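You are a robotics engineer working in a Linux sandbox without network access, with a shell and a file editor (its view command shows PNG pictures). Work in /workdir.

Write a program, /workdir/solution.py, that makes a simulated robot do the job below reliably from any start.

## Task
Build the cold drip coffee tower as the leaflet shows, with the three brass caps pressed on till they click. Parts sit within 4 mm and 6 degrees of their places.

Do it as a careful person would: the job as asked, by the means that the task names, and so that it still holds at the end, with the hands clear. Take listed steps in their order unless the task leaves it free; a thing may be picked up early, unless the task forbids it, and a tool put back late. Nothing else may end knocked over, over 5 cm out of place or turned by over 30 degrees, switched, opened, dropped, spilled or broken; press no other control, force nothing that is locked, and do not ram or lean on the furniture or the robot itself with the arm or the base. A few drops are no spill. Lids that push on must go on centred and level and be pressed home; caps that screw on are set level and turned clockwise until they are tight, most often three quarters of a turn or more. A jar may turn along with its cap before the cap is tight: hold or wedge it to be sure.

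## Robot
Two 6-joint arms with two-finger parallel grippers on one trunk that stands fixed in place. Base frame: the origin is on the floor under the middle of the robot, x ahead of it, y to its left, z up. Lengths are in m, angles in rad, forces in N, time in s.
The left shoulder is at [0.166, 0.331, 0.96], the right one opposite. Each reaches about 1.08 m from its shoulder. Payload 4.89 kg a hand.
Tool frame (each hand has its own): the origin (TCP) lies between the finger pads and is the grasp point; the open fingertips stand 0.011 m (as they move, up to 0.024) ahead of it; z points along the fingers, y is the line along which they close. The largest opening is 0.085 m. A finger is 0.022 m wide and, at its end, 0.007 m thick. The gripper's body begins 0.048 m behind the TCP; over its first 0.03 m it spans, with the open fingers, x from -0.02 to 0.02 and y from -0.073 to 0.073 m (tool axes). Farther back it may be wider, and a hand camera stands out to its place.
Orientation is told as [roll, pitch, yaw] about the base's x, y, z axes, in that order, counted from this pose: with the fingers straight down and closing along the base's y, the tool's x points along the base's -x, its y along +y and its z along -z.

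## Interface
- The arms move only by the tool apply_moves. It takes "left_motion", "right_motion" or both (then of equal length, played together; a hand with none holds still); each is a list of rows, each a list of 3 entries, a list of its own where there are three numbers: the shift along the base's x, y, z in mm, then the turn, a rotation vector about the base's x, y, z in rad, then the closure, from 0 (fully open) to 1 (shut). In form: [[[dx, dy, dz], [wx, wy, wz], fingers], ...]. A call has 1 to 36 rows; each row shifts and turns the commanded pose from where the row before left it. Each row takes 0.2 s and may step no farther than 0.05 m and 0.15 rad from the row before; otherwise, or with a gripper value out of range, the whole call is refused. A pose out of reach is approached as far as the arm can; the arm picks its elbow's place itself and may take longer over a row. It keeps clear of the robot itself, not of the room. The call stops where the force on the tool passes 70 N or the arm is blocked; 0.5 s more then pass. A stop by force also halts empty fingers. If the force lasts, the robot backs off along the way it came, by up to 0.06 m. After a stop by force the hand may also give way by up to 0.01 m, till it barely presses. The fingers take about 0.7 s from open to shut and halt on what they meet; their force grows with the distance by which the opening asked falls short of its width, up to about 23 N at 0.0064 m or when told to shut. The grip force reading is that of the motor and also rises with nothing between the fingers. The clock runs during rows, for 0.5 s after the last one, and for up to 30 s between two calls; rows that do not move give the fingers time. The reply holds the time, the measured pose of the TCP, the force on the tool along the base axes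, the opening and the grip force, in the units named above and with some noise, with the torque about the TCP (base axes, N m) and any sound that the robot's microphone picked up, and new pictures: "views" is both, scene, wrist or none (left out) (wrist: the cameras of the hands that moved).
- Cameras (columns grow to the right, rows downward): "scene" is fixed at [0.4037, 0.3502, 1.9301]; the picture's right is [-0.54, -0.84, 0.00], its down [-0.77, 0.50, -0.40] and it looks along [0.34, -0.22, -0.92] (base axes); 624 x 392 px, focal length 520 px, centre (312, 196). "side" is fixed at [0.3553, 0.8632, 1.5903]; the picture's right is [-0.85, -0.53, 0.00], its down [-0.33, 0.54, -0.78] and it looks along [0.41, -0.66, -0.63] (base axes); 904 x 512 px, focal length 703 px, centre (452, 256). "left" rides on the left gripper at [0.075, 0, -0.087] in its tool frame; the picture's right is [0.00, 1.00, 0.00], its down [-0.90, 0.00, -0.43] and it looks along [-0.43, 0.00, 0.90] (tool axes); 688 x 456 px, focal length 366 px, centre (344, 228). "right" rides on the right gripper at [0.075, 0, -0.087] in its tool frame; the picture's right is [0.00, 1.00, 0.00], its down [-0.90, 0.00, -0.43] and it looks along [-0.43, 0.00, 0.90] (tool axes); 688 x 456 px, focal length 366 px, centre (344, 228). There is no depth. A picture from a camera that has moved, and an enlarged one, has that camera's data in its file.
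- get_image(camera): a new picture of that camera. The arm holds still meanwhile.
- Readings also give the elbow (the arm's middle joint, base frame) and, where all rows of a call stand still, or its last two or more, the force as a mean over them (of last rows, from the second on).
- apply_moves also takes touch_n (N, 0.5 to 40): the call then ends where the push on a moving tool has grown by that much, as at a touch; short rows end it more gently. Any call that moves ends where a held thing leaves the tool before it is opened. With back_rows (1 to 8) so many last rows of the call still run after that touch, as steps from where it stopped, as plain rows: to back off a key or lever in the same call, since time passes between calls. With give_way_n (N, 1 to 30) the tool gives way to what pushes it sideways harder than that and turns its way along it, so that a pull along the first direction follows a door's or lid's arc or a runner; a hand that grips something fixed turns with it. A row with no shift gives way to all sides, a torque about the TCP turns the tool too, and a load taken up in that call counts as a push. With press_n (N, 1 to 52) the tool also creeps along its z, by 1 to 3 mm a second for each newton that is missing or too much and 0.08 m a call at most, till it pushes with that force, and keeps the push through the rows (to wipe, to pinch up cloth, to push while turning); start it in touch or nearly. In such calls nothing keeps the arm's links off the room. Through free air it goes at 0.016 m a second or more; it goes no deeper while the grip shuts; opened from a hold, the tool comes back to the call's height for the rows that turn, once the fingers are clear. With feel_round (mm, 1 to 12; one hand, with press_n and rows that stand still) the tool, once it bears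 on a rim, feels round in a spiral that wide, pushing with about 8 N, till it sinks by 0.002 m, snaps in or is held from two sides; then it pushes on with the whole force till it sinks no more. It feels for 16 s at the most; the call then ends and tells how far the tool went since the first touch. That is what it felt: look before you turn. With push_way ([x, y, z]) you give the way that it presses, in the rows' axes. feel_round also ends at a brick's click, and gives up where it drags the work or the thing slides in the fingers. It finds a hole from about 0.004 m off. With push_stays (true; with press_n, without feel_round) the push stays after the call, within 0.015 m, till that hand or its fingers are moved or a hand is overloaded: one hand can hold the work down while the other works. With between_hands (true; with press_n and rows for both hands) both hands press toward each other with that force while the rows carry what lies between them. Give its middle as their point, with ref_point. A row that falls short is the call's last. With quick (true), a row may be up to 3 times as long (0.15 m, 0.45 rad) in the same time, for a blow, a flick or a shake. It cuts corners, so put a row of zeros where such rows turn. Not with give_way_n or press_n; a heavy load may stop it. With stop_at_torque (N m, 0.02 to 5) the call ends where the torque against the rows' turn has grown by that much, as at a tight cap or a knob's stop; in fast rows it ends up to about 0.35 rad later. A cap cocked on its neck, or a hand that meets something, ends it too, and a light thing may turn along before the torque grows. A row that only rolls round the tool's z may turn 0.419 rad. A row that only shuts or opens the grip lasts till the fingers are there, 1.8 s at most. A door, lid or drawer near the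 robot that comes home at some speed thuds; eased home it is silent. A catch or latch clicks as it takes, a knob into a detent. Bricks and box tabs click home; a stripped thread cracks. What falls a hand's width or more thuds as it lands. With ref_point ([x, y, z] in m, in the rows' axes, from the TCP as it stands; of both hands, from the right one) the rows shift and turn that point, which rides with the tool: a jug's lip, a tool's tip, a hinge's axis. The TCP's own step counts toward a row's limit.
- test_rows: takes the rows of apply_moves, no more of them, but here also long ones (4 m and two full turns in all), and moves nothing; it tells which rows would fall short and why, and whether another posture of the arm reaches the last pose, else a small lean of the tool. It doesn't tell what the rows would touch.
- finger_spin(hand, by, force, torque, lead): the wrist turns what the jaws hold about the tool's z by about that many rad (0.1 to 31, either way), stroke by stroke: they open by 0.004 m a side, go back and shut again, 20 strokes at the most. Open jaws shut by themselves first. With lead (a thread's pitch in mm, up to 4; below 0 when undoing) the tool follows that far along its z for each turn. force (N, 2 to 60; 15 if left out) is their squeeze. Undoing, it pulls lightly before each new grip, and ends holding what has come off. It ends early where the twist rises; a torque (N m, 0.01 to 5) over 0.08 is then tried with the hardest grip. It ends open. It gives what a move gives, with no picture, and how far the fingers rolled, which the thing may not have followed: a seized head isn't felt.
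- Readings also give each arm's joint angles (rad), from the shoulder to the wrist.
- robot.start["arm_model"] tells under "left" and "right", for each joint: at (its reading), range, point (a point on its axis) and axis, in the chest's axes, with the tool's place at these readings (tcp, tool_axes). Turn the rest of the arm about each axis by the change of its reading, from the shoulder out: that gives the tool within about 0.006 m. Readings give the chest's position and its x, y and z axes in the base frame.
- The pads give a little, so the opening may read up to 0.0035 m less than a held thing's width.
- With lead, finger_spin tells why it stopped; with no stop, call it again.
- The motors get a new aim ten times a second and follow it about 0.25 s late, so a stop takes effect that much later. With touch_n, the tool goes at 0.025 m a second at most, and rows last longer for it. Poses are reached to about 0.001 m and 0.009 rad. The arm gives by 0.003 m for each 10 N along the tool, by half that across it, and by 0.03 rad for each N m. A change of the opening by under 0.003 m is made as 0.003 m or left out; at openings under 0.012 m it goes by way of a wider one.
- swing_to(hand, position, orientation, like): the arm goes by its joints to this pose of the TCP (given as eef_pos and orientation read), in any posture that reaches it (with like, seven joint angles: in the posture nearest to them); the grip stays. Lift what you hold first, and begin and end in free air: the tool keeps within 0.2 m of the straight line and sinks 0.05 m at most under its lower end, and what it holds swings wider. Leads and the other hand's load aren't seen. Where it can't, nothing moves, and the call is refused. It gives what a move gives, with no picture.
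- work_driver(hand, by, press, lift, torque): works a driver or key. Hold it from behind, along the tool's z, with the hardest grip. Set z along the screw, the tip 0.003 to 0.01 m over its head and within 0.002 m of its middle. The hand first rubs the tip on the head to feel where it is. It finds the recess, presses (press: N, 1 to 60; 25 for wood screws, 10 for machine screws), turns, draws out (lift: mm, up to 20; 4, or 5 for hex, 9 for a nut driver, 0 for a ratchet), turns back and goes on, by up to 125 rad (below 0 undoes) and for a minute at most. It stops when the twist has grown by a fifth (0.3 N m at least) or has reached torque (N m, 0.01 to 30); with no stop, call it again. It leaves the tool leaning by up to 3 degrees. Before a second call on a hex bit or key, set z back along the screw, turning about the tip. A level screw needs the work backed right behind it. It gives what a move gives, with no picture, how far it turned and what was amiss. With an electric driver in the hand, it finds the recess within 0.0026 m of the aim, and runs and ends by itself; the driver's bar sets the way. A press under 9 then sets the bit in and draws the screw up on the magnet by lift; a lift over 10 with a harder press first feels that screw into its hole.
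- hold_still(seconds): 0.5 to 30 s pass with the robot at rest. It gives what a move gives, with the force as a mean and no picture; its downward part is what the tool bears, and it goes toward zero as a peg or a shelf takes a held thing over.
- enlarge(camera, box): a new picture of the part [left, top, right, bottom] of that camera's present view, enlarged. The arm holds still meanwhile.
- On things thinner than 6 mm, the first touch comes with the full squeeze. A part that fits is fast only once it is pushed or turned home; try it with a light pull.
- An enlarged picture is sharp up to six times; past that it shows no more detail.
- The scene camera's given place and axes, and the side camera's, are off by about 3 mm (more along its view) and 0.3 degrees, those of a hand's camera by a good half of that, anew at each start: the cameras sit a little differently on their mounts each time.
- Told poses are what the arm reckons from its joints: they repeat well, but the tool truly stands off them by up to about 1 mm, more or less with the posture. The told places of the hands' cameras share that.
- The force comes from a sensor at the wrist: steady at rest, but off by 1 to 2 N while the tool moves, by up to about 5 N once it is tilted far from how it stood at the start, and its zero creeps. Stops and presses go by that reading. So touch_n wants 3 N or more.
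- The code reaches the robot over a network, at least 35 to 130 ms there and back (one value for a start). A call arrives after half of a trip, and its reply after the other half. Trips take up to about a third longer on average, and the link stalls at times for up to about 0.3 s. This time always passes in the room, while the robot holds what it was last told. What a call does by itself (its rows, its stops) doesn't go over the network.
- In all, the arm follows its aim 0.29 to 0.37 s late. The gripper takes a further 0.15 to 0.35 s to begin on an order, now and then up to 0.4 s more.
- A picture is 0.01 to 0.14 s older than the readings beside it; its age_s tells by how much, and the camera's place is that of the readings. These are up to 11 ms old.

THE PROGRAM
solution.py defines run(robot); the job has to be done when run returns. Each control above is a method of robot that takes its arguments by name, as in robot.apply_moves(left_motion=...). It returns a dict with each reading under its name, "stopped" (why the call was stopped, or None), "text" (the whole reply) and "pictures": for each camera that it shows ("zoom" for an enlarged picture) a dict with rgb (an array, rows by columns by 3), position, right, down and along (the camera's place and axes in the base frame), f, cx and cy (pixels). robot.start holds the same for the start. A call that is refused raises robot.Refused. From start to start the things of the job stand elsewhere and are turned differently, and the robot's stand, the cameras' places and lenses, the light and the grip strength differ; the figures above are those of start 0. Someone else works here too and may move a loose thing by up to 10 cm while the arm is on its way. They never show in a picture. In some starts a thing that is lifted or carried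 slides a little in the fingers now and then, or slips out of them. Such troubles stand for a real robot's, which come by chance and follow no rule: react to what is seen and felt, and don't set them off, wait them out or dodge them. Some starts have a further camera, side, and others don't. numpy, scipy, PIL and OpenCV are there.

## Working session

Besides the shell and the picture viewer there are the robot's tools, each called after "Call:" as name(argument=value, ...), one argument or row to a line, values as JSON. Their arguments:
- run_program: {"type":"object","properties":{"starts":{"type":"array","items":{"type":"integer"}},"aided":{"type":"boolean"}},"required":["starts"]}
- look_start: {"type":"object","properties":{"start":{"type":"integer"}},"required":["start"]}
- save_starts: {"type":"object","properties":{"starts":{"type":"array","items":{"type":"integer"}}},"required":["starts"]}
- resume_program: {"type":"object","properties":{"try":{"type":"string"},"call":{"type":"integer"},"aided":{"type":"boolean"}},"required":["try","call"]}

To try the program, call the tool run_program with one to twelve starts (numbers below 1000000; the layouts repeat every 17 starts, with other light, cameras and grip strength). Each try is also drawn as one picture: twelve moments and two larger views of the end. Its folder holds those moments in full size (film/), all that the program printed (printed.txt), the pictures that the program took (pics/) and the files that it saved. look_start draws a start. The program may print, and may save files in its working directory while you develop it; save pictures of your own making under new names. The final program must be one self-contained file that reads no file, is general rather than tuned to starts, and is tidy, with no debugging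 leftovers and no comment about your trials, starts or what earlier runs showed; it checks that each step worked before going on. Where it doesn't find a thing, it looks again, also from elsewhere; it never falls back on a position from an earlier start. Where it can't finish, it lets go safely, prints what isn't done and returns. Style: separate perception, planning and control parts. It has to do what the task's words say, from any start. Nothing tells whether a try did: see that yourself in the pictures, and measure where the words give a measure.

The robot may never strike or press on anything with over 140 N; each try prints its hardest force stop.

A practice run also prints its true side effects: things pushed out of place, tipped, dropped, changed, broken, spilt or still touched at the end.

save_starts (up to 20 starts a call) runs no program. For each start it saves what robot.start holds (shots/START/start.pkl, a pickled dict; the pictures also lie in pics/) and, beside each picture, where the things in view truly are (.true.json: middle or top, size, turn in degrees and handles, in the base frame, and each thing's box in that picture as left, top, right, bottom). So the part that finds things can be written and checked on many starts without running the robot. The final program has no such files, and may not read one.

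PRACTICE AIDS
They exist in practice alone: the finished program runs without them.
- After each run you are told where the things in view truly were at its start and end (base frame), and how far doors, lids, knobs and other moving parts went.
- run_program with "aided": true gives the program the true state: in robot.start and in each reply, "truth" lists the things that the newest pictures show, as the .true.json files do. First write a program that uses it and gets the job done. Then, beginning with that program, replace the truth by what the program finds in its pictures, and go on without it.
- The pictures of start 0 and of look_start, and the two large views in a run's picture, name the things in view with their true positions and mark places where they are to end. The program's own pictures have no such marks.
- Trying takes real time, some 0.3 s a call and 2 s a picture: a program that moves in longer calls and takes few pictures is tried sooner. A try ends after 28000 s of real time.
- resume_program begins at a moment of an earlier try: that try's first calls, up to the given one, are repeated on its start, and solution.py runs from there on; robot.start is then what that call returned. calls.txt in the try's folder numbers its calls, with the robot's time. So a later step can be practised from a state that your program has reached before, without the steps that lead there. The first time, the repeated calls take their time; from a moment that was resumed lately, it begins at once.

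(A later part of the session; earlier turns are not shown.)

```bash
cd /workdir && cat src/e_finding.py
```

```text
def table_grey(views, height):
    """The tint of the bare table in the views of one camera."""
    places, samples = grid(np.arange(0.62, 1.1, 0.015), np.arange(-0.45, 0.55, 0.015), [height]), []
    for view in views:
        samples.append(view.at(view.tints(), places[view.sees(places, [])]))
    samples = np.vstack(samples)
    warmth = samples[:, 1] + samples[:, 2]
    grey = np.median(samples[warmth < np.median(warmth)], 0)
    for _ in range(3):
        grey = np.median(samples[norm((samples - grey) / [0.4, 0.06, 0.06]) < 1], 0)
    return grey


@cache
def colour_samples(kind, lean=0):
    """For each colour of a thing at rest on a level at the origin, points that have this colour."""
    samples = {}
    for solid in SHAPES[kind].solids:
        if solid.colour:
            samples.setdefault(solid.colour, []).append(solid.samples(rest_pose(kind, lean)))
    return {colour: np.vstack(points) for colour, points in samples.items()}


def body_points(thing):
    """For each colour of a thing, points in the room that have this colour."""
    pose = thing.pose @ inverse(rest_pose(thing.kind))
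    return {colour: carry(pose, points) for colour, points in colour_samples(thing.kind).items()}


def all_points(things):
    return np.vstack([points for thing in things for points in body_points(thing).values()])


def colour_match(thing, views, others):
    """How well the views show a thing's colours where it is thought to be, and how much they see of it."""
    matches, seen = [], []
    for colour, points in body_points(thing).items():
        shares = np.concatenate([view.at(view.share(colour), points[view.sees(points, others)]) for view in views])
        matches.append((shares.sum() + 0.5) / (len(shares) + 1))
        seen.append(len(shares) / len(points))
    return np.prod(matches) ** (1 / len(matches)), min(seen)


class Evidence:
    """What some views show over the table, level by level, apart from the things already known."""

    CORNER, CELL, CELLS, RIM = np.array([0.59, -0.69]), 3 * MM, (190, 460), 100

    def __init__(self, views, known):
        self.views, self.masks, self.levels = views, [view.uncovered(known) for view in views], {}

    def level(self, colour, height):
        """Maps of how many views show the colour at this height, and of how many see there at all."""
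        key = colour, round(height / MM)
        if key not in self.levels:
            size, total = np.add(self.CELLS, 2 * self.RIM), 0
            corner = np.r_[self.CORNER - self.RIM * self.CELL, height]
            for view, mask in zip(self.views, self.masks):
                lens = np.array([[view.focal, 0, view.centre[0] - 0.5], [0, view.focal, view.centre[1] - 0.5], Z])
                warp = lens @ view.camera[:3, :3].T @ np.c_[Y * self.CELL, X * self.CELL, corner - view.eye]
                image = np.dstack([view.share(colour) * mask, mask]).astype(np.float32)
                ahead = np.add.outer(warp[2, 1] * np.arange(size[0]), warp[2, 0] * np.arange(size[1])) > -warp[2, 2]
                total = total + ahead[..., None] * cv2.warpPerspective(
                    image, warp, tuple(size[::-1]), flags=cv2.INTER_LINEAR | cv2.WARP_INVERSE_MAP)
            self.levels[key] = total
        return self.levels[key]

    def share(self, colour, points, stride=1, prior=0.0):
        """The colour's share among the points, with their origin at each cell in turn."""
        total = 0
        for x, y, z in points:
            row, column = self.RIM + round(x / self.CELL), self.RIM + round(y / self.CELL)
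            total = total + self.level(colour, z)[row:row + self.CELLS[0]:stride, column:column + self.CELLS[1]:stride]
        doubt = 0.3 * len(points)
        return (total[..., 0] + prior * doubt) / (total[..., 1] + doubt)

    def distinct(self, kind, pose, floor, stride):
        """How clearly a thing so posed would stand out: a board from its plane, others from the floor."""
        solid = SHAPES[kind].solids[0]
        if isinstance(solid, Block):
            return 1 - self.share(solid.colour, carry(pose, solid.border(9 * MM)), stride, prior=0.5)
        hull, ways = carry(pose, SHAPES[kind].hull), circle(1, 0, 16)
        around = hull[np.argmax(ways @ hull.T, 1)] + 12 * MM * ways
        around[:, 2] = hull[:, 2].min()
        return self.share(floor, around, stride, prior=0.5)

    def candidates(self, kind, lean, height, floor, count, square=False):
        """The likeliest poses of a thing that rests at this lean on a level."""
        samples, radius = colour_samples(kind, lean), SHAPES[kind].radius
        stride = 2 if radius > 0.07 and (lean % 180 or kind in YAW_PERIODS) else 1
        period = 0 if square else YAW_PERIODS.get(kind, 2 * np.pi if lean % 180 else 0)
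        yaws = np.linspace(0, period, int(period * radius / (4 * MM * stride)) + 1, endpoint=False)
        best, best_yaw = 0, 0
        for yaw in yaws:
            pose = upright(Z * height, yaw)
            inside = np.prod([self.share(colour, carry(pose, points), stride) for colour, points in samples.items()], 0)
            distinct = self.distinct(kind, pose @ rest_pose(kind, lean), floor, stride)
            scores = inside ** (1 / len(samples)) * (0.15 + 0.85 * distinct)
            best, best_yaw = np.maximum(best, scores), np.where(scores > best, yaw, best_yaw)
        peaks = np.argwhere((best == ndimage.maximum_filter(best, 7)) & (best > max(0.5 * best.max(), 0.12)))
        peaks = sorted(map(tuple, peaks), key=lambda peak: -best[peak])[:count]
        return [upright(np.r_[self.CORNER + np.multiply(peak, stride * self.CELL), height], best_yaw[peak])
                @ rest_pose(kind, lean) for peak in peaks]


def closest_views(thing, views, others, count):
    """The views that show the thing largest and most whole."""
    points = all_points([thing])
    merits = [view.sees(points, others).mean() / view.pixel_size(thing.middle) for view in views]
    return [views[k] for k in np.argsort(merits)[::-1][:count] if merits[k] > 0.6 * max(merits)]


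@dataclass
class Sighting:
    thing: Thing
    support: float
    colour: float
    shown: float

    @property
    def merit(self):
        return self.support * np.sqrt(self.colour)


def resting(thing, across):
    """How a thing may be off that rests on a level: so far across (mm), and a little in lean if it has tipped over."""
    tipped = abs(thing.pose[2, 2]) < 0.95 and thing.kind not in YAW_PERIODS
    swing = min(across * MM / thing.shape.radius / DEG, 10) if tipped or thing.kind in YAW_PERIODS else 0
    loose = tipped and thing.kind != "cap"
    return Freedom.level(thing.middle, across, 0.3 * across * loose, swing, 0.5 * across * loose)


def confirm(thing, views, others, slack=1.0):
    """Fits a thing near a guessed pose, also in the other turns that look much alike, and rates the result."""
    close, fits = closest_views(thing, views, others, 3), []
    tipped = abs(thing.pose[2, 2]) < 0.95
    period = YAW_PERIODS.get(thing.kind, tipped * (np.pi / 4 if thing.shape.radius < 0.055 else np.pi))
    for yaw in np.arange(0, 2 * np.pi - 0.01, period or 2 * np.pi):
        start = twisted(np.eye(4), np.r_[0, 0, 0, Z * yaw], thing.middle)
        fitter = EdgeFitter([thing], close, others)
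        fits.append(fitter.fit(resting(thing, 3.5 * slack), 3 if period else 2, 1.5 * slack * MM, start))
    fit = max(fits, key=lambda each: each.support)
    thing = thing.moved(fit.motion)
    return Sighting(thing, fit.support, *colour_match(thing, close or views, others))


def overlaps(thing, others):
    points = all_points([thing])
    twins = any(other.kind == thing.kind and norm(other.middle - thing.middle) < 18 * MM for other in others)
    return twins or np.mean(distance_to(others, points, 1 * MM) < -1 * MM) > 0.15


class Finder:
    """Looks through the views taken so far for the things that the world lacks."""

    SURE = {"cap": 0.35, "globe": 0.2, "glass rack": 0.36, "chamber": 0.38, "leaflet": 0.27}
    # How the things lie ready that don't stand on the table: the lean, the height and the colour of what is under them.
    USUAL_REST = {"plate": (0, STAND_HEIGHT * MM, "grey"), "long post": (0, 10 * MM, "white"),
                  "short post": (0, 10 * MM, "white"), "cap": (90, 0, "grey"), "leaflet": (-62, 0, "grey")}

    def __init__(self, world, close_views, far_views):
        self.world, self.close_views, self.views = world, close_views, close_views + far_views

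    def boards(self, kind):
        """The heights and colours of the level tops near where a thing was lost."""
        last = np.array([pose[:3, 3] for pose in self.world.lost[kind]])
        tops = {(round(carry(thing.pose, solid.corners[1])[2], 3), solid.colour) for thing in self.world.things
                for solid in thing.shape.solids[:1] if isinstance(solid, Block) and lean_of(thing.pose) < 0.1
                and norm((last - thing.middle)[:, :2]).min() < thing.shape.radius + 0.05}
        return sorted(tops)

    def guesses(self, kind, count):
        """Batches of poses to try for a kind of thing, the more usual ones first."""
        evidence = Evidence(self.views, self.world.things)
        if kind in self.world.lost:
            on_table = [pose for lean in rest_leans(kind) for pose in evidence.candidates(kind, lean, TABLE_HEIGHT, "grey", 2)]
            yield self.world.lost[kind] + self.world.free_slots(kind) + on_table
            yield [pose for (height, floor), lean in itertools.product(self.boards(kind), rest_leans(kind))
                   for pose in evidence.candidates(kind, lean, height, floor, 1)]
            return
        if kind in RACK_SLOTS:
            yield self.world.free_slots(kind)
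        lean, height, floor = self.USUAL_REST.get(kind, (0, 0, "grey"))
        if kind in FIXTURES:
            yield evidence.candidates(kind, lean, TABLE_HEIGHT, floor, count + 2, square=True)
        yield evidence.candidates(kind, lean, TABLE_HEIGHT + height, floor, 2 * count + 1)

    def find(self, kind):
        """Adds the sure sightings of a kind to the world, and returns the doubtful ones, best first."""
        doubtful, sure = [], self.SURE.get(kind, 0.42)
        for batch in self.guesses(kind, self.world.missing()[kind]):
            slack = 2.5 if kind == "leaflet" else 1.0
            sightings = [confirm(Thing(kind, pose), self.close_views, self.world.things, slack) for pose in batch]
            for sighting in sorted(sightings, key=lambda each: -each.merit):
                if sighting.merit > 0.62 * sure and not overlaps(sighting.thing, self.world.things):
                    if sighting.merit < sure or (kind in self.world.lost and sighting.shown < 0.6):
                        doubtful.append(sighting)
                        continue
                    self.world.add(sighting.thing)
                    if kind not in self.world.missing():
                        return []
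        return sorted(doubtful, key=lambda each: -each.merit)


def fit_in_hand(thing, tool, view, others, usual_support):
    """Fits a held thing; tells too whether it has slid or turned between the pads."""
    def freedom(slide, swing):
        return Freedom(Freedom.about(tool, (slide, 0.3, slide), (0.3, swing, 0.3)).twists[[0, 2, 4, 1, 3, 5]], pivot)

    pivot, closing, fitter = carry(tool, Z * 10 * MM), tool[:3, 1], EdgeFitter([thing], [view], others)
    kept = fitter.fit(freedom(0.7, 0.7), 3, 0.8 * MM)
    if kept.support > 0.9 * usual_support:
        return kept, False
    down, above = unit(closing * closing[2] - Z), carry(thing.pose, thing.shape.hull)[:, 2].max() - pivot[2]
    starts = [twisted(np.eye(4), np.r_[down * drop, closing * swing * DEG], pivot)
              for drop in np.arange(0, max(above, 0) + 10 * MM, 12 * MM) for swing in (0, -15, 15)]
    rough = max((fitter.fit(freedom(3.2, 3.5), 3, 1.5 * MM, start) for start in starts), key=lambda fit: fit.support)
    slid = fitter.fit(freedom(1.5, 1.5), 3, 0.8 * MM, rough.motion)
    return (slid, True) if slid.support > kept.support + 0.08 else (kept, False)


def fit_bearers(step, built, view, things):
    """Fits the tower about a step's place as a whole, then each part that is to bear the next one.

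    Gives the whole's fit and the bearers as this view shows them.
    """
    seat = step.target(built)[:3, 3]
    near = [part for part in built.values() if part.position[2] + part.shape.high[2] > seat[2] - 40 * MM]
    others = [thing for thing in things if thing not in near]
    whole = EdgeFitter(near, [view], others).fit(Freedom.level(seat, 1.0, 0, 0.2))
    motion = whole.motion if whole.support > 0.3 else np.eye(4)
    shown = {part: part.moved(motion) for part in near}
    bearers = {}
    for name in step.bearers:
        part = shown[built[name]]
        around = others + [each for each in shown.values() if each is not part]
        own = EdgeFitter([part], [view], around).fit(Freedom.level(seat, 0.5, 0))
        bearers[name] = part.moved(own.motion) if own.support > 0.35 else part
    return whole, bearers
```

```bash
cd /workdir && cat src/f_planning.py
```

```text
# ============================================================================
# Planning
# ============================================================================

ROOMY = 25 * MM
PAD_MARGIN, HAND_MARGIN, ARM_MARGIN = 1.2 * MM, 1 * MM, 8 * MM
# By how much the open fingers stand wider than the thing between them, and the cost of that.
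SLACKS = {22 * MM: 0.0, 12 * MM: 0.5, 6 * MM: 1.5}


def gaps(things, balls):
    """The gap between each ball and the nearest thing or the table, cut off where it is roomy."""
    centres, radii = balls[..., :3].reshape(-1, 3), balls[..., 3].ravel()
    distance = centres[:, 2] - TABLE_HEIGHT
    for size in (radii < 16 * MM, radii >= 16 * MM):
        within = radii[size].max(initial=0) + ROOMY
        distance[size] = np.minimum(distance[size], distance_to(things, centres[size], within))
    return np.minimum(distance - radii, ROOMY).reshape(balls.shape[:-1])


def spare_room(arm, joints, opening, things):
    """For each set of joint angles, the room beyond the margins: at the pads, and at the rest of the arm."""
    spare, reached = np.full((len(joints), 2), -1.0), ~np.isnan(joints[:, 0])
    if reached.any():
        hand, links = placed_balls(arm.poses(joints[reached]), hand_balls(opening)), arm.balls(joints[reached])
        camera, forearm = hand[:, -3:-2], links[:, :-4]
        folded = norm(camera[..., :3] - forearm[..., :3]) - camera[..., 3] - forearm[..., 3]
        at_hand, at_links = gaps(things, hand), np.minimum(gaps(things, links).min(1), folded.min(1) - 10 * MM)
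        spare[reached, 0] = at_hand[:, :PAD_BALLS].min(1) - PAD_MARGIN
        spare[reached, 1] = np.minimum(at_hand[:, PAD_BALLS:].min(1) - HAND_MARGIN, at_links - ARM_MARGIN)
    return spare


def strain(joints, spare):
    """A cost for postures near the arm's limits and in tight places; endless where they are ruled out."""
    elbow, wrist, roll = joints[:, 2], np.abs(joints[:, 4]), np.abs(joints[:, 5])
    posture = 2 * np.maximum([0.65 - elbow, np.abs(wrist - np.pi / 2) - 0.8, roll - 2.6], 0).sum(0) + 0.1 * roll
    tightness = np.sum([2 * MM, 8 * MM] / (np.maximum(spare, 0) + 1.5 * MM), 1)
    return np.where(spare.min(1) > 0, posture + tightness, np.inf)


@dataclass(eq=False)
class Grip:
    """A way to hold a thing: the tool's pose in the thing's frame, and the width between the pads."""
    hold: np.ndarray
    width: float
    cost: float = 0.0


# Where round things are gripped: the radius there, and heights over the foot, the best first.
BANDS = {"long post": (11.5, (90, 70, 110, 125)), "short post": (11.5, (70, 55, 90)), "carafe": (27, (72, 76)),
         "funnel": (28, (33, 36)), "chamber": (27.5, (66, 72)), "sieve": (28, (56, 58.5)),
         "spreader": (7.8, (19, 21)), "cap": (11, (12, 15)), "globe": (26.8, (116, 118)),
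         "stopper": (29, (13, 15.5)), "needle": (10, (110, 112.5, 115))}
TILTS = np.array([0, 12, 22, 30, 38, 45, 52, 60, 68, 76, 90, 105, 120, 135, 150, 180]) * DEG


def pinch(contact, width, tilt, bite):
    """The tool that pinches along y at the contact's pose, tilted about y, with its tips `bite` beyond it."""
    return contact @ turn(-Y * tilt) @ frame(rotation=FINGERS_DOWN) @ frame(Z * (bite - fingertip(width)))


def round_grips(kind, fine):
    radius, heights = BANDS[kind]
    tilts, bites = (steps(150, 4) * DEG, (7, 3.5)) if fine else (np.r_[TILTS, -TILTS[1:-1]], (16, 10, 5.5))
    for (rank, height), tilt, bite in itertools.product(enumerate(heights), tilts, bites):
        hold = pinch(frame(Z * height * MM), 2 * radius * MM, tilt, bite * MM)
        sights = carry(inverse(hold @ CAMERA_MOUNT), [(0, 0, 0), (0, 0, -35 * MM)])
        unseen = np.sum(np.abs(np.arctan2(sights[:, 1], sights[:, 2])) > 28 * DEG)
        yield Grip(hold, 2 * radius * MM, 0.15 * rank + 4 / bite + 0.5 * unseen + 0.7 * abs(tilt - 25 * DEG) ** 0.5)


def end_grips(kind):
    """One pad goes on the thing's foot, the other one on its top."""
    shape = SHAPES[kind]
    for side, aside, bite in itertools.product((1, -1), (0, 5, -5), (8, 5.5, 3.5)):
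        contact = frame(shape.middle) @ turn(X * side * np.pi / 2) @ frame(X * aside * MM)
        yield Grip(pinch(contact, shape.high[2], 0, bite * MM), shape.high[2], 1 + 4 / bite + 0.1 * abs(aside))


def plate_grips():
    """One finger goes into the middle hole, the other one on the edge."""
    board = SHAPES["plate"].solids[0]
    for side, half_turn, tilt in itertools.product(range(4), (0, np.pi), steps(32, 4) * DEG):
        finger = 11 * MM / np.cos(tilt) + board.half[2] * abs(np.tan(tilt))
        width = board.half[1] - np.sqrt(board.holes[0, 2] ** 2 - finger ** 2)
        contact = turn(Z * side * np.pi / 2) @ upright((0, width / 2 - board.half[1], board.half[2]), half_turn)
        for bite in (12, 4):
            yield Grip(pinch(contact, width, tilt, bite * MM), width, 6 / bite + 5 * abs(tilt))


@cache
def grips_of(kind, manner="usual"):
    """The usual, the fine or the endwise grips in which nothing but the pads' faces touches the thing."""
    if manner == "endwise":
        candidates = end_grips(kind) if kind in ("cap", "spreader", "stopper") else []
    else:
        candidates = plate_grips() if kind == "plate" else round_grips(kind, manner == "fine")
    grips = []
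    for grip in candidates:
        balls = placed_balls(grip.hold[None], hand_balls(grip.width))[0]
        room = SHAPES[kind].distance(balls[:, :3], 60 * MM) - balls[:, 3]
        faces = grid(steps(11, 1.375) * MM, [-grip.width / 2, grip.width / 2], fingertip(grip.width) - np.r_[0:37:2] * MM)
        pressed_in = -SHAPES[kind].distance(carry(grip.hold, faces), 1 * MM).min()
        if pressed_in < 0.45 * MM and room[PAD_BALLS:].min() > 3.5 * MM:
            grips.append(grip)
    return grips


@dataclass
class Load:
    """A thing in a hand: the grip that is planned with, the hold as measured, and how well its edges showed then."""
    thing: Thing
    arm: Arm
    grip: Grip
    hold: np.ndarray
    support: float


@dataclass
class Access:
    """How a hand gets at a thing: its pose there, and the shifts by which it leaves, empty and loaded."""
    tool: np.ndarray
    opening: float
    empty_way: np.ndarray
    loaded_way: np.ndarray


class Site:
    """The ways in which one arm can hold a thing at one pose, by grip and by spin about the thing's axis."""

    def __init__(self, arm, thing, others, grips, rise=0.0, step=15, least_room=2 * MM):
        self.arm, self.thing, self.others, self.rise, self.accesses = arm, thing, others, rise, {}
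        self.least_room = least_room
        spins = np.array([turn(Z * spin) for spin in np.arange(0, 1 if thing.kind == "plate" else 360, step) * DEG])
        tools = thing.pose @ spins @ np.array([grip.hold for grip in grips])[:, None]
        joints = arm.joints(tools.reshape(-1, 4, 4))
        joints[tools[..., 2, 2].ravel() > 0.3] = np.nan
        costs = [strain(batch, spare_room(arm, batch, grips[0].width, others))
                 for batch in np.array_split(joints, len(joints) // 3000 + 1)]
        self.grips, self.tools, self.costs = grips, tools, np.concatenate(costs).reshape(tools.shape[:2])

    def narrowed(self):
        """Drops the grips that are ruled out; None if all are."""
        kept = np.flatnonzero(np.isfinite(self.costs.min(1)))
        self.grips, self.tools, self.costs = [self.grips[k] for k in kept], self.tools[kept], self.costs[kept]
        return self if len(kept) else None

    def along(self, tool, shifts, opening, things):
        joints = self.arm.joints(np.array([shifted(tool, shift) for shift in shifts]))
        spare = spare_room(self.arm, joints, opening, things)
        jumps = np.r_[False, np.abs(np.diff(joints, axis=0)).max(1) > 0.5]
        return np.where(jumps, np.inf, strain(joints, spare))

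    def empty_way(self, tool, width):
        """The cost, the opening and the shift of the best straight way out for the open hand."""
        back, ways = -tool[:3, 2], []
        itself = self.thing.shape.distance
        directions = [back, unit(back + Z), Z, unit(back * [1, 1, 0] + 0.05 * Z)]
        for (rank, direction), slack in itertools.product(enumerate(directions), SLACKS):
            opening, shifts = min(width + slack, FULL_OPENING), np.outer(np.linspace(0, 0.1, 15), direction)
            balls = placed_balls(np.array([inverse(self.thing.pose) @ shifted(tool, shift) for shift in shifts]),
                                 hand_balls(opening))
            room = (itself(balls[..., :3].reshape(-1, 3), 60 * MM).reshape(len(shifts), -1) - balls[..., 3]).min(1)
            costs = np.where(room > self.least_room, self.along(tool, shifts, opening, self.others), np.inf)
            costs = np.maximum.accumulate(costs) + 12 * (0.1 - norm(shifts)) + 0.3 * rank + SLACKS[slack]
            end = int(np.argmin(np.where(room > 8 * MM, costs, np.inf)[7:])) + 7
            ways.append((costs[end], opening, shifts[end]))
            if costs[end] < 2 + SLACKS[slack]:
                break
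        return min(ways, key=lambda way: way[0])

    def loaded_way(self, tool, width):
        """The cost and the shift of a straight way out that brings the held thing clear of the others."""
        skin = carry(self.thing.pose, self.thing.shape.skin)
        lengths = np.arange(0, 0.15, 0.006)
        sideways = [] if self.rise else [unit(-tool[:3, 2] * [1, 1, 0] + 0.04 * Z)]
        for direction in [Z] + sideways:
            shifts = np.outer(lengths, direction)
            room = distance_to(self.others, (skin + shifts[:, None]).reshape(-1, 3), ROOMY).reshape(len(shifts), -1).min(1)
            costs = np.where(room > min(room[0], 0) - 1.5 * MM, self.along(tool, shifts, width, self.others), np.inf)
            costs = np.maximum.accumulate(costs) + 80 * np.maximum(18 * MM - room, 0)
            costs += 50 * np.maximum(max(self.rise, 20 * MM) + 16 * MM - lengths, 0) + lengths
            end = int(np.argmin(np.where((room > 5 * MM) & (lengths > self.rise), costs, np.inf)))
            if end:
                return costs[end], shifts[end]
        return np.inf, None

    def settle(self, index):
        """The access by a grip's cheapest spin; None while that spin's cost is still being raised to its true one."""
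        key = index, int(np.argmin(self.costs[index]))
        if key in self.accesses:
            return self.accesses[key]
        tool, width = self.tools[key], self.grips[index].width
        cost, loaded = self.loaded_way(tool, width)
        if np.isfinite(cost):
            empty_cost, opening, empty = self.empty_way(tool, width)
            cost, self.accesses[key] = (cost + empty_cost) / 2, Access(tool, opening, empty, loaded)
        self.costs[key] = max(cost - 0.4, self.costs[key])
        return None


def common_grip(sites, limit=np.inf):
    """The cheapest grip that suits all the sites, as (cost, grip, accesses); None if none is under the limit."""
    own = np.array([grip.cost for grip in sites[0].grips])
    while True:
        totals = own + sum(site.costs.min(1) for site in sites)
        index = int(np.argmin(totals))
        if not totals[index] < limit:
            return None
        accesses = [site.settle(index) for site in sites]
        if None not in accesses:
            return totals[index], sites[0].grips[index], accesses


@dataclass
class Transfer:
    """One arm takes a thing to a pose; `depth` is how far the thing goes into or onto something there."""
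    arm: Arm
    grip: Grip
    pick: Access
    target: np.ndarray
    depth: float
    cost: float


RACK_DEPTHS = {"globe": 34, "chamber": 45, "funnel": 18, "needle": 100, "long post": 15, "short post": 15}
# The leans at which things are put down on the bare table.
TABLE_LEANS = {"cap": 90, "plate": 0, "carafe": 0, "sieve": 0, "spreader": 0, "stopper": 0}


def free_spots(kind, others, count):
    """Places on the table with room for a thing and for a hand over it."""
    spots = grid(np.arange(0.66, 0.9, 0.02), np.arange(-0.5, 0.5, 0.02), [TABLE_HEIGHT])
    columns = (spots[:, None] + np.outer([0.008, 0.03, 0.06, 0.16, 0.28], Z)).reshape(-1, 3)
    room = distance_to(others, columns, 0.2).reshape(len(spots), -1).min(1)
    breadth = norm(SHAPES[kind].hull[:, :2]).max()
    merits = np.where((room > breadth + 30 * MM) & (spots[:, 0] > TABLE_EDGE + breadth + 30 * MM),
                      np.minimum(room, breadth + 0.09) - 0.15 * np.abs(spots[:, 1]), -np.inf)
    for _ in range(count):
        if np.isfinite(merits.max()):
            spot = spots[np.argmax(merits)]
            merits[norm(spots - spot) < 0.11] = -np.inf
            yield spot


def table_places(kind, lean, others):
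    yaws = (0, 90, 180, 270) if kind == "plate" else (180, 135, 225, 90, 270, 0) if lean else (0,)
    for spot in free_spots(kind, others, 5):
        yield from ((upright(spot, yaw * DEG) @ rest_pose(kind, lean), 0.0) for yaw in yaws)


def parking_places(kind, others):
    """Poses, with their depths, in which a thing can be put down for a while."""
    for slot in World(others).free_slots(kind):
        depth = RACK_DEPTHS.get(kind, 0) * MM
        yield from ((slot @ turn(Z * yaw), depth) for yaw in np.arange(0, 360, 90 if kind == "plate" else 360) * DEG)
    if kind in TABLE_LEANS:
        yield from table_places(kind, TABLE_LEANS[kind], others)


ARMS = [Arm(hand) for hand in HANDS]
# Ever wider searches for a way to pick a thing up: arms, manners of grip, the step in spin, and a surcharge.
SEARCHES = [(ARMS, ("usual",), 15, 0), (ARMS, ("endwise", "fine"), 5, 0),
            ([Arm(hand, flipped=True) for hand in HANDS], ("endwise", "fine"), 5, 6)]
GOOD_TRANSFER, REGRIP_SAVING = 6.0, 2.0


def pick_sites(thing, others, search=SEARCHES[0]):
    arms, manners, step, _ = search
    sites = [Site(arm, thing, others, grips_of(thing.kind, manner), step=step).narrowed()
             for arm in arms for manner in manners if grips_of(thing.kind, manner)]
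    return sorted(filter(None, sites), key=lambda site: site.costs.min())


def pick_cost(thing, others):
    """How hard it is to pick the thing up at all."""
    best = np.inf
    for search in SEARCHES:
        for site in pick_sites(thing, others, search) if best > GOOD_TRANSFER + search[3] else []:
            best = min(best, (common_grip([site], best) or [np.inf])[0] + search[3])
    return best


def best_transfer(picks, target, others, depth, limit=np.inf):
    """The cheapest transfer from one of the sites to the target pose."""
    best = None
    for pick in picks:
        if pick.costs.min() < limit:
            found = common_grip([pick, Site(pick.arm, Thing(pick.thing.kind, target), others, pick.grips, depth)], limit)
            if found:
                limit, grip, (access, _) = found
                best = Transfer(pick.arm, grip, access, target, depth, limit)
    return best


def plan_transfers(thing, others, target, depth, later=None):
    """The transfers that bring a thing to its target: straight there, or else by way of a parking place.

    With `later`, the things that will stand about when its turn comes, it is parked now in any case.
    """
    best, least = [], np.inf
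    for search in SEARCHES:
        surcharge = search[3]
        picks = pick_sites(thing, others, search) if least > GOOD_TRANSFER + surcharge + 1 else []
        picks = [site for site in picks if common_grip([site], least - surcharge)]
        direct = None if later else best_transfer(picks, target, others, depth, least - surcharge)
        if direct:
            best, least = [direct], direct.cost + surcharge
        for pose, sunk in parking_places(thing.kind, later or others) if picks and least > GOOD_TRANSFER else []:
            limit, regrip = least - surcharge + REGRIP_SAVING, pick_sites(Thing(thing.kind, pose), later or others)
            second = best_transfer(regrip, target, later or others, depth, limit)
            first = second and best_transfer(picks, pose, others, sunk, limit - second.cost)
            if first:
                best, least = [first, second], first.cost + second.cost + surcharge - REGRIP_SAVING
                if second.cost < GOOD_TRANSFER:
                    break
    return best


def plan_righting(thing, others):
    """For a thing that no plan suits: a transfer to a free place, as nearly upright as the hand can turn it."""
    for search in SEARCHES:
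        picks = [site for site in pick_sites(thing, others, search) if common_grip([site])]
        for lean in (0, 30, 55, 75, 90) if picks else ():
            for pose, depth in table_places(thing.kind, lean, others):
                transfer = best_transfer(picks, pose, others, depth)
                if transfer:
                    return transfer
    return None


def plan_putting(load, target, depth, others):
    """How the hand gets at the target with the thing as it holds it; None if it can't."""
    for least_room in (2 * MM, -1 * MM):
        found = common_grip([Site(load.arm, Thing(load.thing.kind, target), others, [load.grip], depth, 5, least_room)])
        if found:
            return found[2][0]
    return None


class Router:
    """Finds an arm's way through free air, as corners in joint space."""

    LEVERS = np.array([0.9, 0.9, 0.6, 0.35, 0.3, 0.18])
    # Ever wider searches: the number of chance detours, and the room that is wanted beyond the margins.
    TRIES = [(0, 10 * MM), (30, 10 * MM), (90, 10 * MM), (91, 4 * MM), (200, 1 * MM)]

    def __init__(self, arm, things, opening, load=np.zeros((0, 3))):
        self.arm, self.things, self.opening = arm, things, opening
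        self.load = np.c_[load, np.zeros(len(load))]

    def room(self, joints):
        load = gaps(self.things, placed_balls(self.arm.poses(joints), self.load))
        return np.minimum(spare_room(self.arm, joints, self.opening, self.things).min(1), load.min(1, initial=ROOMY))

    def is_clear(self, joints, ends, rooms, wanted):
        """Whether each posture has room enough; near the ends it needs hardly more than they have."""
        poses, away = self.arm.poses(joints), norm((joints[:, None] - ends) * self.LEVERS)
        needed = np.minimum((np.minimum(rooms, 0.6 * rooms) - 1 * MM + 12 * wanted * away).min(1), wanted)
        over_table = min(TABLE_EDGE + 0.04, self.arm.poses(ends)[:, 0, 3].min() - 0.02)
        nearest = over_table if len(self.load) and wanted > 5 * MM else 0.33
        return (self.room(joints) > needed) & (poses[:, 0, 3] > nearest) & (poses[:, 2, 3] < 1.45)

    def detours(self, ends, count):
        """Postures above and before the two ends, and so many by chance about the way between them."""
        chance = np.random.default_rng(count)
        shifts = grid([0, -0.06, -0.16], [0], [0, 0.03, 0.07, 0.12, 0.18, 0.27])[1:]
        shares = np.r_[np.repeat([0, 1], len(shifts)), np.clip(chance.uniform(-0.4, 1.4, count), 0, 1)]
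        poses = self.arm.poses(ends[0] + shares[:, None] * (ends[1] - ends[0]))
        strays = chance.uniform((-0.3, -0.2, -0.05), (0.05, 0.2, 0.35), (count, 3)) * chance.uniform(0.1, 1, (count, 1))
        poses[:, :3, 3] += np.vstack([shifts, shifts, strays])
        joints = self.arm.joints(poses)
        return joints[~np.isnan(joints[:, 0])]

    def route(self, start, goal):
        ends = np.array([start, goal])
        rooms = self.room(ends)
        for count, wanted in self.TRIES:
            detours = self.detours(ends, count)
            corners = np.vstack([ends, detours[self.is_clear(detours, ends, rooms, wanted)]])
            lengths, clear = norm((corners[:, None] - corners) * self.LEVERS) + 0.1, set()
            while True:
                onward, path = dijkstra(lengths, indices=1, return_predecessors=True)[1], [0]
                while onward[path[-1]] >= 0:
                    path.append(onward[path[-1]])
                if path[-1] != 1:
                    break
                for leg in sorted(set(zip(path, path[1:])) - clear, key=min):
                    joints = np.linspace(*corners[list(leg)], int(lengths[leg] / (12 * MM)))
                    if not all(self.is_clear(part, ends, rooms, wanted).all() for part in (joints[3::6], joints)):
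                        lengths[leg] = lengths[leg[::-1]] = np.inf
                        break
                    clear.add(leg)
                else:
                    return corners[path]
        return None


def plan_looks(things, points, distances, arms):
    """Arms and their joint angles from which the hand's camera sees the points, the best first."""
    aim, looks = points.mean(0), []
    slants = [(0, 0)] + list(itertools.product((20, 38, 55, 70), range(0, 360, 30)))
    for (slant, bearing), distance in itertools.product(slants, distances):
        sight = upright(aim, bearing * DEG) @ turn(Y * (np.pi - slant * DEG)) @ frame(-Z * distance)
        tools = np.array([sight @ turn(Z * roll) @ turn(-X * 8 * DEG) for roll in np.arange(0, 360, 45) * DEG])
        looks.append((sight[:3, 3], 0.3 * abs(slant - 25) * DEG + distance, tools @ inverse(CAMERA_MOUNT)))
    options = []
    for arm in arms:
        joints = arm.joints(np.vstack([tools for _, _, tools in looks]))
        costs = strain(joints, spare_room(arm, joints, FULL_OPENING, things) - 8 * MM).reshape(len(looks), -1)
        for (eye, cost, _), rolls, postures in zip(looks, costs, joints.reshape(len(looks), -1, 6)):
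            seen = in_sight(eye, points, things).mean() if np.isfinite(rolls.min()) else 0
            if seen:
                options.append((cost + 0.2 * rolls.min() - 3 * seen, arm, postures[np.argmin(rolls)]))
    return [option[1:] for option in sorted(options, key=lambda option: option[0])]
```

```bash
cd /workdir && cat src/g_control.py; cat dev/dbg.py dev/rp.py dev/ed.py dev/build.py
```

```text
# ============================================================================
# Control
# ============================================================================

class Trouble(Exception):
    """Something didn't go as planned; the job takes stock and tries again."""


MOST_ROWS, ROW_SHIFT, ROW_TURN = 36, 0.044, 0.13


def eased(length):
    """Shares of a way that would take `length` rows at full speed, with a gentle start and end."""
    for count in itertools.count(1):
        speeds = np.minimum(np.minimum(np.arange(count), np.arange(count)[::-1]) / 2.5 + 0.2, 1)
        if speeds.sum() >= length:
            return np.cumsum(speeds) / speeds.sum()


def straight(start, end, pace=1.0):
    length = max(apart(start, end) / ROW_SHIFT, norm(turn_between(start, end)) / ROW_TURN)
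    return [blend(start, end, share) for share in eased(length / pace)]


def swept(arm, start, end, pace):
    """The tool's poses, row by row, while the joints go evenly from start to end."""
    joints = np.linspace(start, end, 60)
    poses = arm.poses(joints)
    turns = Rotation.from_matrix(poses[1:, :3, :3] @ poses[:-1, :3, :3].transpose(0, 2, 1)).magnitude()
    rows = np.max([norm(np.diff(poses[:, :3, 3], axis=0)) / ROW_SHIFT, turns / ROW_TURN,
                   np.abs(np.diff(joints, axis=0)).max(1) / 0.2], 0)
    marks = np.r_[0, np.cumsum(rows + 1e-9)]
    shares = np.interp(eased(marks[-1] / pace) * marks[-1], marks, np.linspace(0, 1, len(marks)))
    return list(arm.poses(start + shares[:, None] * (end - start)))


class Body:
    """The robot: its readings, its moves and its pictures."""

    def __init__(self, robot):
        self.robot, self.reading = robot, robot.start
        self.closures = {hand: 1 - min(self.opening(hand) / FULL_OPENING, 1) for hand in HANDS}
        self.mounts, self.greys = dict.fromkeys(HANDS, CAMERA_MOUNT), {}
        self.slipped, self.sounds = False, []

    def tool(self, hand):
        rotation = Rotation.from_euler("xyz", self.reading[f"{hand}_orientation"]).as_matrix()
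        return frame(self.reading[f"{hand}_eef_pos"], rotation @ FINGERS_DOWN)

    def joints(self, hand):
        return np.delete(self.reading[f"{hand}_joint angles"], 2)

    def arm(self, hand):
        return Arm(hand, bool(self.joints(hand)[4] < 0))

    def opening(self, hand):
        return self.reading[f"{hand}_grip_width"]

    def call(self, control, **arguments):
        try:
            reply = getattr(self.robot, control)(**arguments)
        except self.robot.Refused as refusal:
            raise Trouble(f"the robot refused a move ({refusal})") from None
        self.reading = {**self.reading, **reply}
        self.sounds += reply.get("heard", "").replace(",", " ").split()
        self.slipped |= "left the tool" in (reply["stopped"] or "")
        return reply

    def follow(self, paths, **options):
        """Leads each hand through its poses, one a row; tells why the move was stopped, if it was."""
        count = max(map(len, paths.values()))
        for rows in np.array_split(np.arange(count), -(-count // MOST_ROWS)):
            motions = {}
            for hand, path in paths.items():
                poses = [self.tool(hand)] + [path[min(row, len(path) - 1)] for row in rows]
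                motions[f"{hand}_motion"] = [
                    [((after - before)[:3, 3] / MM).tolist(), turn_between(before, after).tolist(), self.closures[hand]]
                    for before, after in zip(poses, poses[1:])]
            stopped = self.call("apply_moves", **motions, **options)["stopped"]
            if stopped:
                return stopped
        return None

    def go(self, paths, **options):
        """Like follow, for moves that must arrive."""
        stopped = self.follow(paths, **options)
        for hand, path in paths.items():
            if stopped or apart(self.tool(hand), path[-1]) > 6 * MM:
                raise Trouble(f"the {hand} hand didn't arrive ({stopped})")

    def move(self, hand, pose, pace=0.5):
        self.go({hand: straight(self.tool(hand), pose, pace)})

    def feel_along(self, hand, pose, force):
        """Goes slowly straight to a pose, and gives up at a touch."""
        start = self.tool(hand)
        count = int(apart(start, pose) / (4.5 * MM)) + 2
        self.go({hand: [blend(start, pose, share) for share in np.linspace(0, 1, count)[1:]]}, touch_n=force)

    def travel(self, arm, corners, pace):
        path = []
        for start, end in zip(corners, corners[1:]):
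            leg = swept(arm, start, end, pace)
            if path and len(path + leg) > MOST_ROWS:
                self.go({arm.hand: path})
                path = []
            path += leg
        self.go({arm.hand: path})

    def stand(self, hand, rows=1, **options):
        return self.call("apply_moves", **{f"{hand}_motion": [[[0, 0, 0], [0, 0, 0], self.closures[hand]]] * rows}, **options)

    def set_fingers(self, hand, opening):
        closure = float(np.clip(1 - opening / FULL_OPENING, 0, 1))
        if abs(closure - self.closures[hand]) > 0.01:
            self.closures[hand] = closure
            self.stand(hand)
            self.slipped = False

    def seen_tool(self, hand, picture):
        """The tool's pose for a picture of its camera, whose axes are told more finely than the tool's own."""
        axes = np.c_[picture["right"], picture["down"], picture["along"]] @ CAMERA_MOUNT[:3, :3].T
        return frame(self.tool(hand)[:3, 3], Rotation.from_matrix(axes).as_matrix())

    def hand_balls(self, hand, tool):
        return placed_balls(tool[None], hand_balls(min(round(self.opening(hand), 3), FULL_OPENING)))[0]

    def look(self, hand):
        """A view from a hand's camera, and the tool's pose in it."""
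        picture = self.stand(hand, views="wrist")["pictures"][hand]
        tool = self.seen_tool(hand, picture)
        return View(picture, tool @ self.mounts[hand], self.hand_balls(hand, tool)[:-3], self.greys.get(hand)), tool

    def overlook(self):
        """A view from the fixed camera."""
        picture = self.call("get_image", camera="scene")["pictures"]["scene"]
        camera = frame(picture["position"], np.c_[picture["right"], picture["down"], picture["along"]])
        balls = [self.hand_balls(hand, self.tool(hand)) for hand in HANDS]
        balls += [self.arm(hand).balls(self.joints(hand)[None])[0] for hand in HANDS]
        return View(picture, camera, np.vstack(balls), self.greys.get("scene"))
# ---- development wrapper (never part of the final file)
import time, pickle, traceback, os, re
_L=open('log.txt','w'); _S=dict(n=0,truth=None,t=0,job=None,recs=[],t0=time.time(),c0=time.process_time())
np.set_printoptions(precision=1,suppress=True,linewidth=200)
def log(*a): print(*a,file=_L,flush=True)
_NAMES={'tower base':'base','tower plate':'plate','drip funnel':'funnel','coffee chamber':'chamber','filter sieve':'sieve','drip spreader':'spreader','water globe':'globe','globe stopper':'stopper'}
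def _wrap(cls,name,before=None,after=None):
    f=getattr(cls,name) if cls else globals()[name]
    def g(*a,**k):
        if before: before(*a,**k)
        r=f(*a,**k)
        if after: after(r,*a,**k)
        return r
    setattr(cls,name,g) if cls else globals().__setitem__(name,g)
def _call(r,self,control,**k):
    _S['n']+=1; _S['t']=r.get('t',_S['t'])
    for c,pic in r.get('pictures',{}).items(): _S['truth']=r.get('truth'); _S[c]=_S.get(c,0)+1; pic['name']='%s%d'%(c,_S[c])
    if control in('get_image','enlarge','test_rows'): return
    h='left' if 'left_motion' in k else 'right'
    extra={a:b for a,b in r.items() if not re.match('left|right|chest|t$|text|pictures|stopped|truth',a)}
    if r['stopped'] or extra or 'press_n' in k: log('    #%d t=%.0f'%(_S['n'],_S['t']),{a:b for a,b in k.items() if 'motion' not in a},'|',(r['stopped'] or '').split(';')[0].replace('the force on the tool changed by as much as was asked','touch'),extra,'F',r.get(h+'_force'),'z %.1f'%(r[h+'_eef_pos'][2]/MM))
_wrap(Body,'call',after=_call)
def _true(th):
    T=_S['truth']; T=T['things'] if isinstance(T,dict) else T or []
    c=[t for t in T if _NAMES.get(t['name'],t['name'])==th.kind]
    if not c: return ''
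    t=min(c,key=lambda t:norm(np.array(t['centre'])-th.middle)); 
    return 'err %s tilt %s'%((th.middle-t['centre'])/MM,t['tilt'])
def _show(tag,r,parts,v,others,pivot):
    p=parts[-1]; q=p.moved(r.motion)
    log('     ',tag,v.picture.get('name'),p.kind,len(parts),'d',(carry(r.motion,pivot)-pivot)/MM,'w%.1f'%(norm(turn_between(np.eye(4),r.motion))/DEG),'sup %.2f n %d'%(r.support,r.seen),'lean %.1f'%(lean_of(q.pose)/DEG),_true(q))
    _S['recs'].append(dict(tag=tag,name=v.picture.get('name'),camera=v.camera,blockers=v.blockers,grey=v.grey,parts=[(t.kind,t.pose) for t in parts],others=[(t.kind,t.pose) for t in others],motion=r.motion,truth=_S['truth']))
import sys
def _fit(r,self,freedom,*a,**k):
    who=sys._getframe(2).f_code.co_name
    if who in('grasp','verify','fit_bearers'): _show(who,r,self.parts,self.views[0],self.others,freedom.pivot)
_wrap(EdgeFitter,'fit',after=_fit)
_wrap(None,'fit_in_hand',after=lambda r,th,tool,v,others,usual: _show('SLID' if r[1] else 'hand',r[0],[th],v,others,th.position))
def _conf(r,th,views,others,*a):
    if sys._getframe(2).f_code.co_name=='pick': _show('pre c%.2f'%r.colour,Fit(r.thing.pose@inverse(th.pose),r.support),[th],views[0],others,th.middle)
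    elif _S['job'].built and r.merit>0.25: log('      sight',th.kind,r.thing.middle/MM,'lean %.0f yaw %.0f sup %.2f col %.2f'%(lean_of(r.thing.pose)/DEG,np.arctan2(*r.thing.pose[1::-1,2])/DEG,r.support,r.colour),_true(r.thing))
_wrap(None,'confirm',after=_conf)
def _tilt(g):
    z=g.hold[:3,2]; x=g.hold[:3,0]; return 'E' if abs(g.hold[2,1])>.9 else round(np.degrees(np.arctan2(-x[2],-z[2])))
def _desc(p): return '+'.join(f'{x.arm.hand[0]}{"F"*x.arm.flipped}{_tilt(x.grip)}/h{x.grip.hold[2,3]/MM:.0f}/{x.cost:.1f}' for x in p) or 'FAIL'
_wrap(None,'plan_transfers',after=lambda r,th,*a,**k: log('  plan',th.kind,th.middle/MM,_desc(r)))
def _step(self,step):
    log('STEP',step.name,'#%d t=%.0f real=%.0f cpu=%.0f'%(_S['n'],_S['t'],time.time()-_S['t0'],time.process_time()-_S['c0']))
    pickle.dump(dict(things=[(t.kind,t.pose,t.placed) for t in self.world.things],built={k:self.world.things.index(v) for k,v in self.built.items() if v in self.world.things},mounts=self.body.mounts,greys=self.body.greys,closures=self.body.closures),open('state%03d.pkl'%_S['n'],'wb'))
    pickle.dump(_S['recs'],open('recs.pkl','wb'))
_wrap(Job,'fit_part',before=_step)
_wrap(Handler,'lower',after=lambda r,self,*a,**k: log('    lowered to %.1f'%(r/MM),'lateral',(self.body.tool(self.load.arm.hand)-a[0])[:2,3]/MM))
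_wrap(Pilot,'look_at',after=lambda r,self,p,*a,**k: log('  look',p.mean(0)/MM,len(p),r and (r.picture['name'],r.eye/MM),self.world.missing()))
_wrap(Body,'set_fingers',after=lambda r,self,h,o: o==0 and log('    shut #%d'%_S['n'],self.opening(h)/MM,self.reading[h+'_grasp_force']))
_wrap(Trouble,'__init__',before=lambda self,*a: log('  !! #%d'%_S['n'],*a))
_wrap(Job,'__init__',after=lambda r,self,robot: _S.update(job=self))
RESUME=None
def _resume(self):
    j=_S['job']; s=pickle.load(open(RESUME,'rb')); self.world.things[:]=[Thing(*t) for t in s['things']]
    j.built.update({k:self.world.things[i] for k,i in s['built'].items()}); self.body.mounts,self.body.greys,self.body.closures=s['mounts'],s['greys'],s['closures']
_run=run
def run(robot):
    if RESUME: Scout.survey=_resume
    try: _run(robot)
    except Exception: traceback.print_exc(limit=-4); traceback.print_exc(file=_L)
    log('END #%d t=%.0f real=%.0f cpu=%.0f'%(_S['n'],_S['t'],time.time()-_S['t0'],time.process_time()-_S['c0']))
    pickle.dump(_S['recs'],open('recs.pkl','wb'))
    print('built',len(_S['job'].built)-1,'t=%.0f'%_S['t'])
"""helpers to replay a run offline"""
from data import *; from viz import draw
import os
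def picfile(run,name):
    import re; c,k=re.match(r'([a-z]+)(\d+)',name).groups()
    fs=sorted(glob.glob(f'/workdir/runs/{run}/pics/*_{c}.png'),key=lambda f:int(os.path.basename(f).split('_')[0])); fs=[f for f in fs if not os.path.basename(f).startswith('000_')]
    return fs[int(k)-1]
def state(run,n):
    s=pickle.load(open(f'/workdir/runs/{run}/state{n:03d}.pkl','rb')); w=World(); w.things=[Thing(*t) for t in s['things']]
    return w,{k:w.things[i] for k,i in s['built'].items()},s
def recs(run): return pickle.load(open(f'/workdir/runs/{run}/recs.pkl','rb'))
def view_of(run,r): return View(load(picfile(run,r['name'])),r['camera'],r['blockers'],r['grey'])
def things(l): return [Thing(*t) for t in l]
def show(run,names,out='/tmp/o.png',cols=3,scale=0.7):
    from mont import mont; mont([picfile(run,n) for n in names],out,cols,scale,1.3)
def sub(p,*pairs):
    p='/workdir/'+p; s=open(p).read()
    for a,b in pairs:
        if isinstance(a,tuple):
            i=s.index(a[0]); j=s.index(a[1],i) if a[1] else len(s); s=s[:i]+b+s[j:]
        else:
            assert a in s,(p,a[:70]); s=s.replace(a,b)
    open(p,'w').write(s)
import glob,sys
src=''.join(open(f).read() for f in sorted(glob.glob('/workdir/src/*.py')))
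open('/workdir/dev/sol.py','w').write(src)
extra=''.join('\n\n'+open(f).read() for f in sys.argv[1:])
open('/workdir/solution.py','w').write(src.rstrip('\n')+'\n'+extra) if (len(sys.argv)>1 or 'def run(' in src) else None
```

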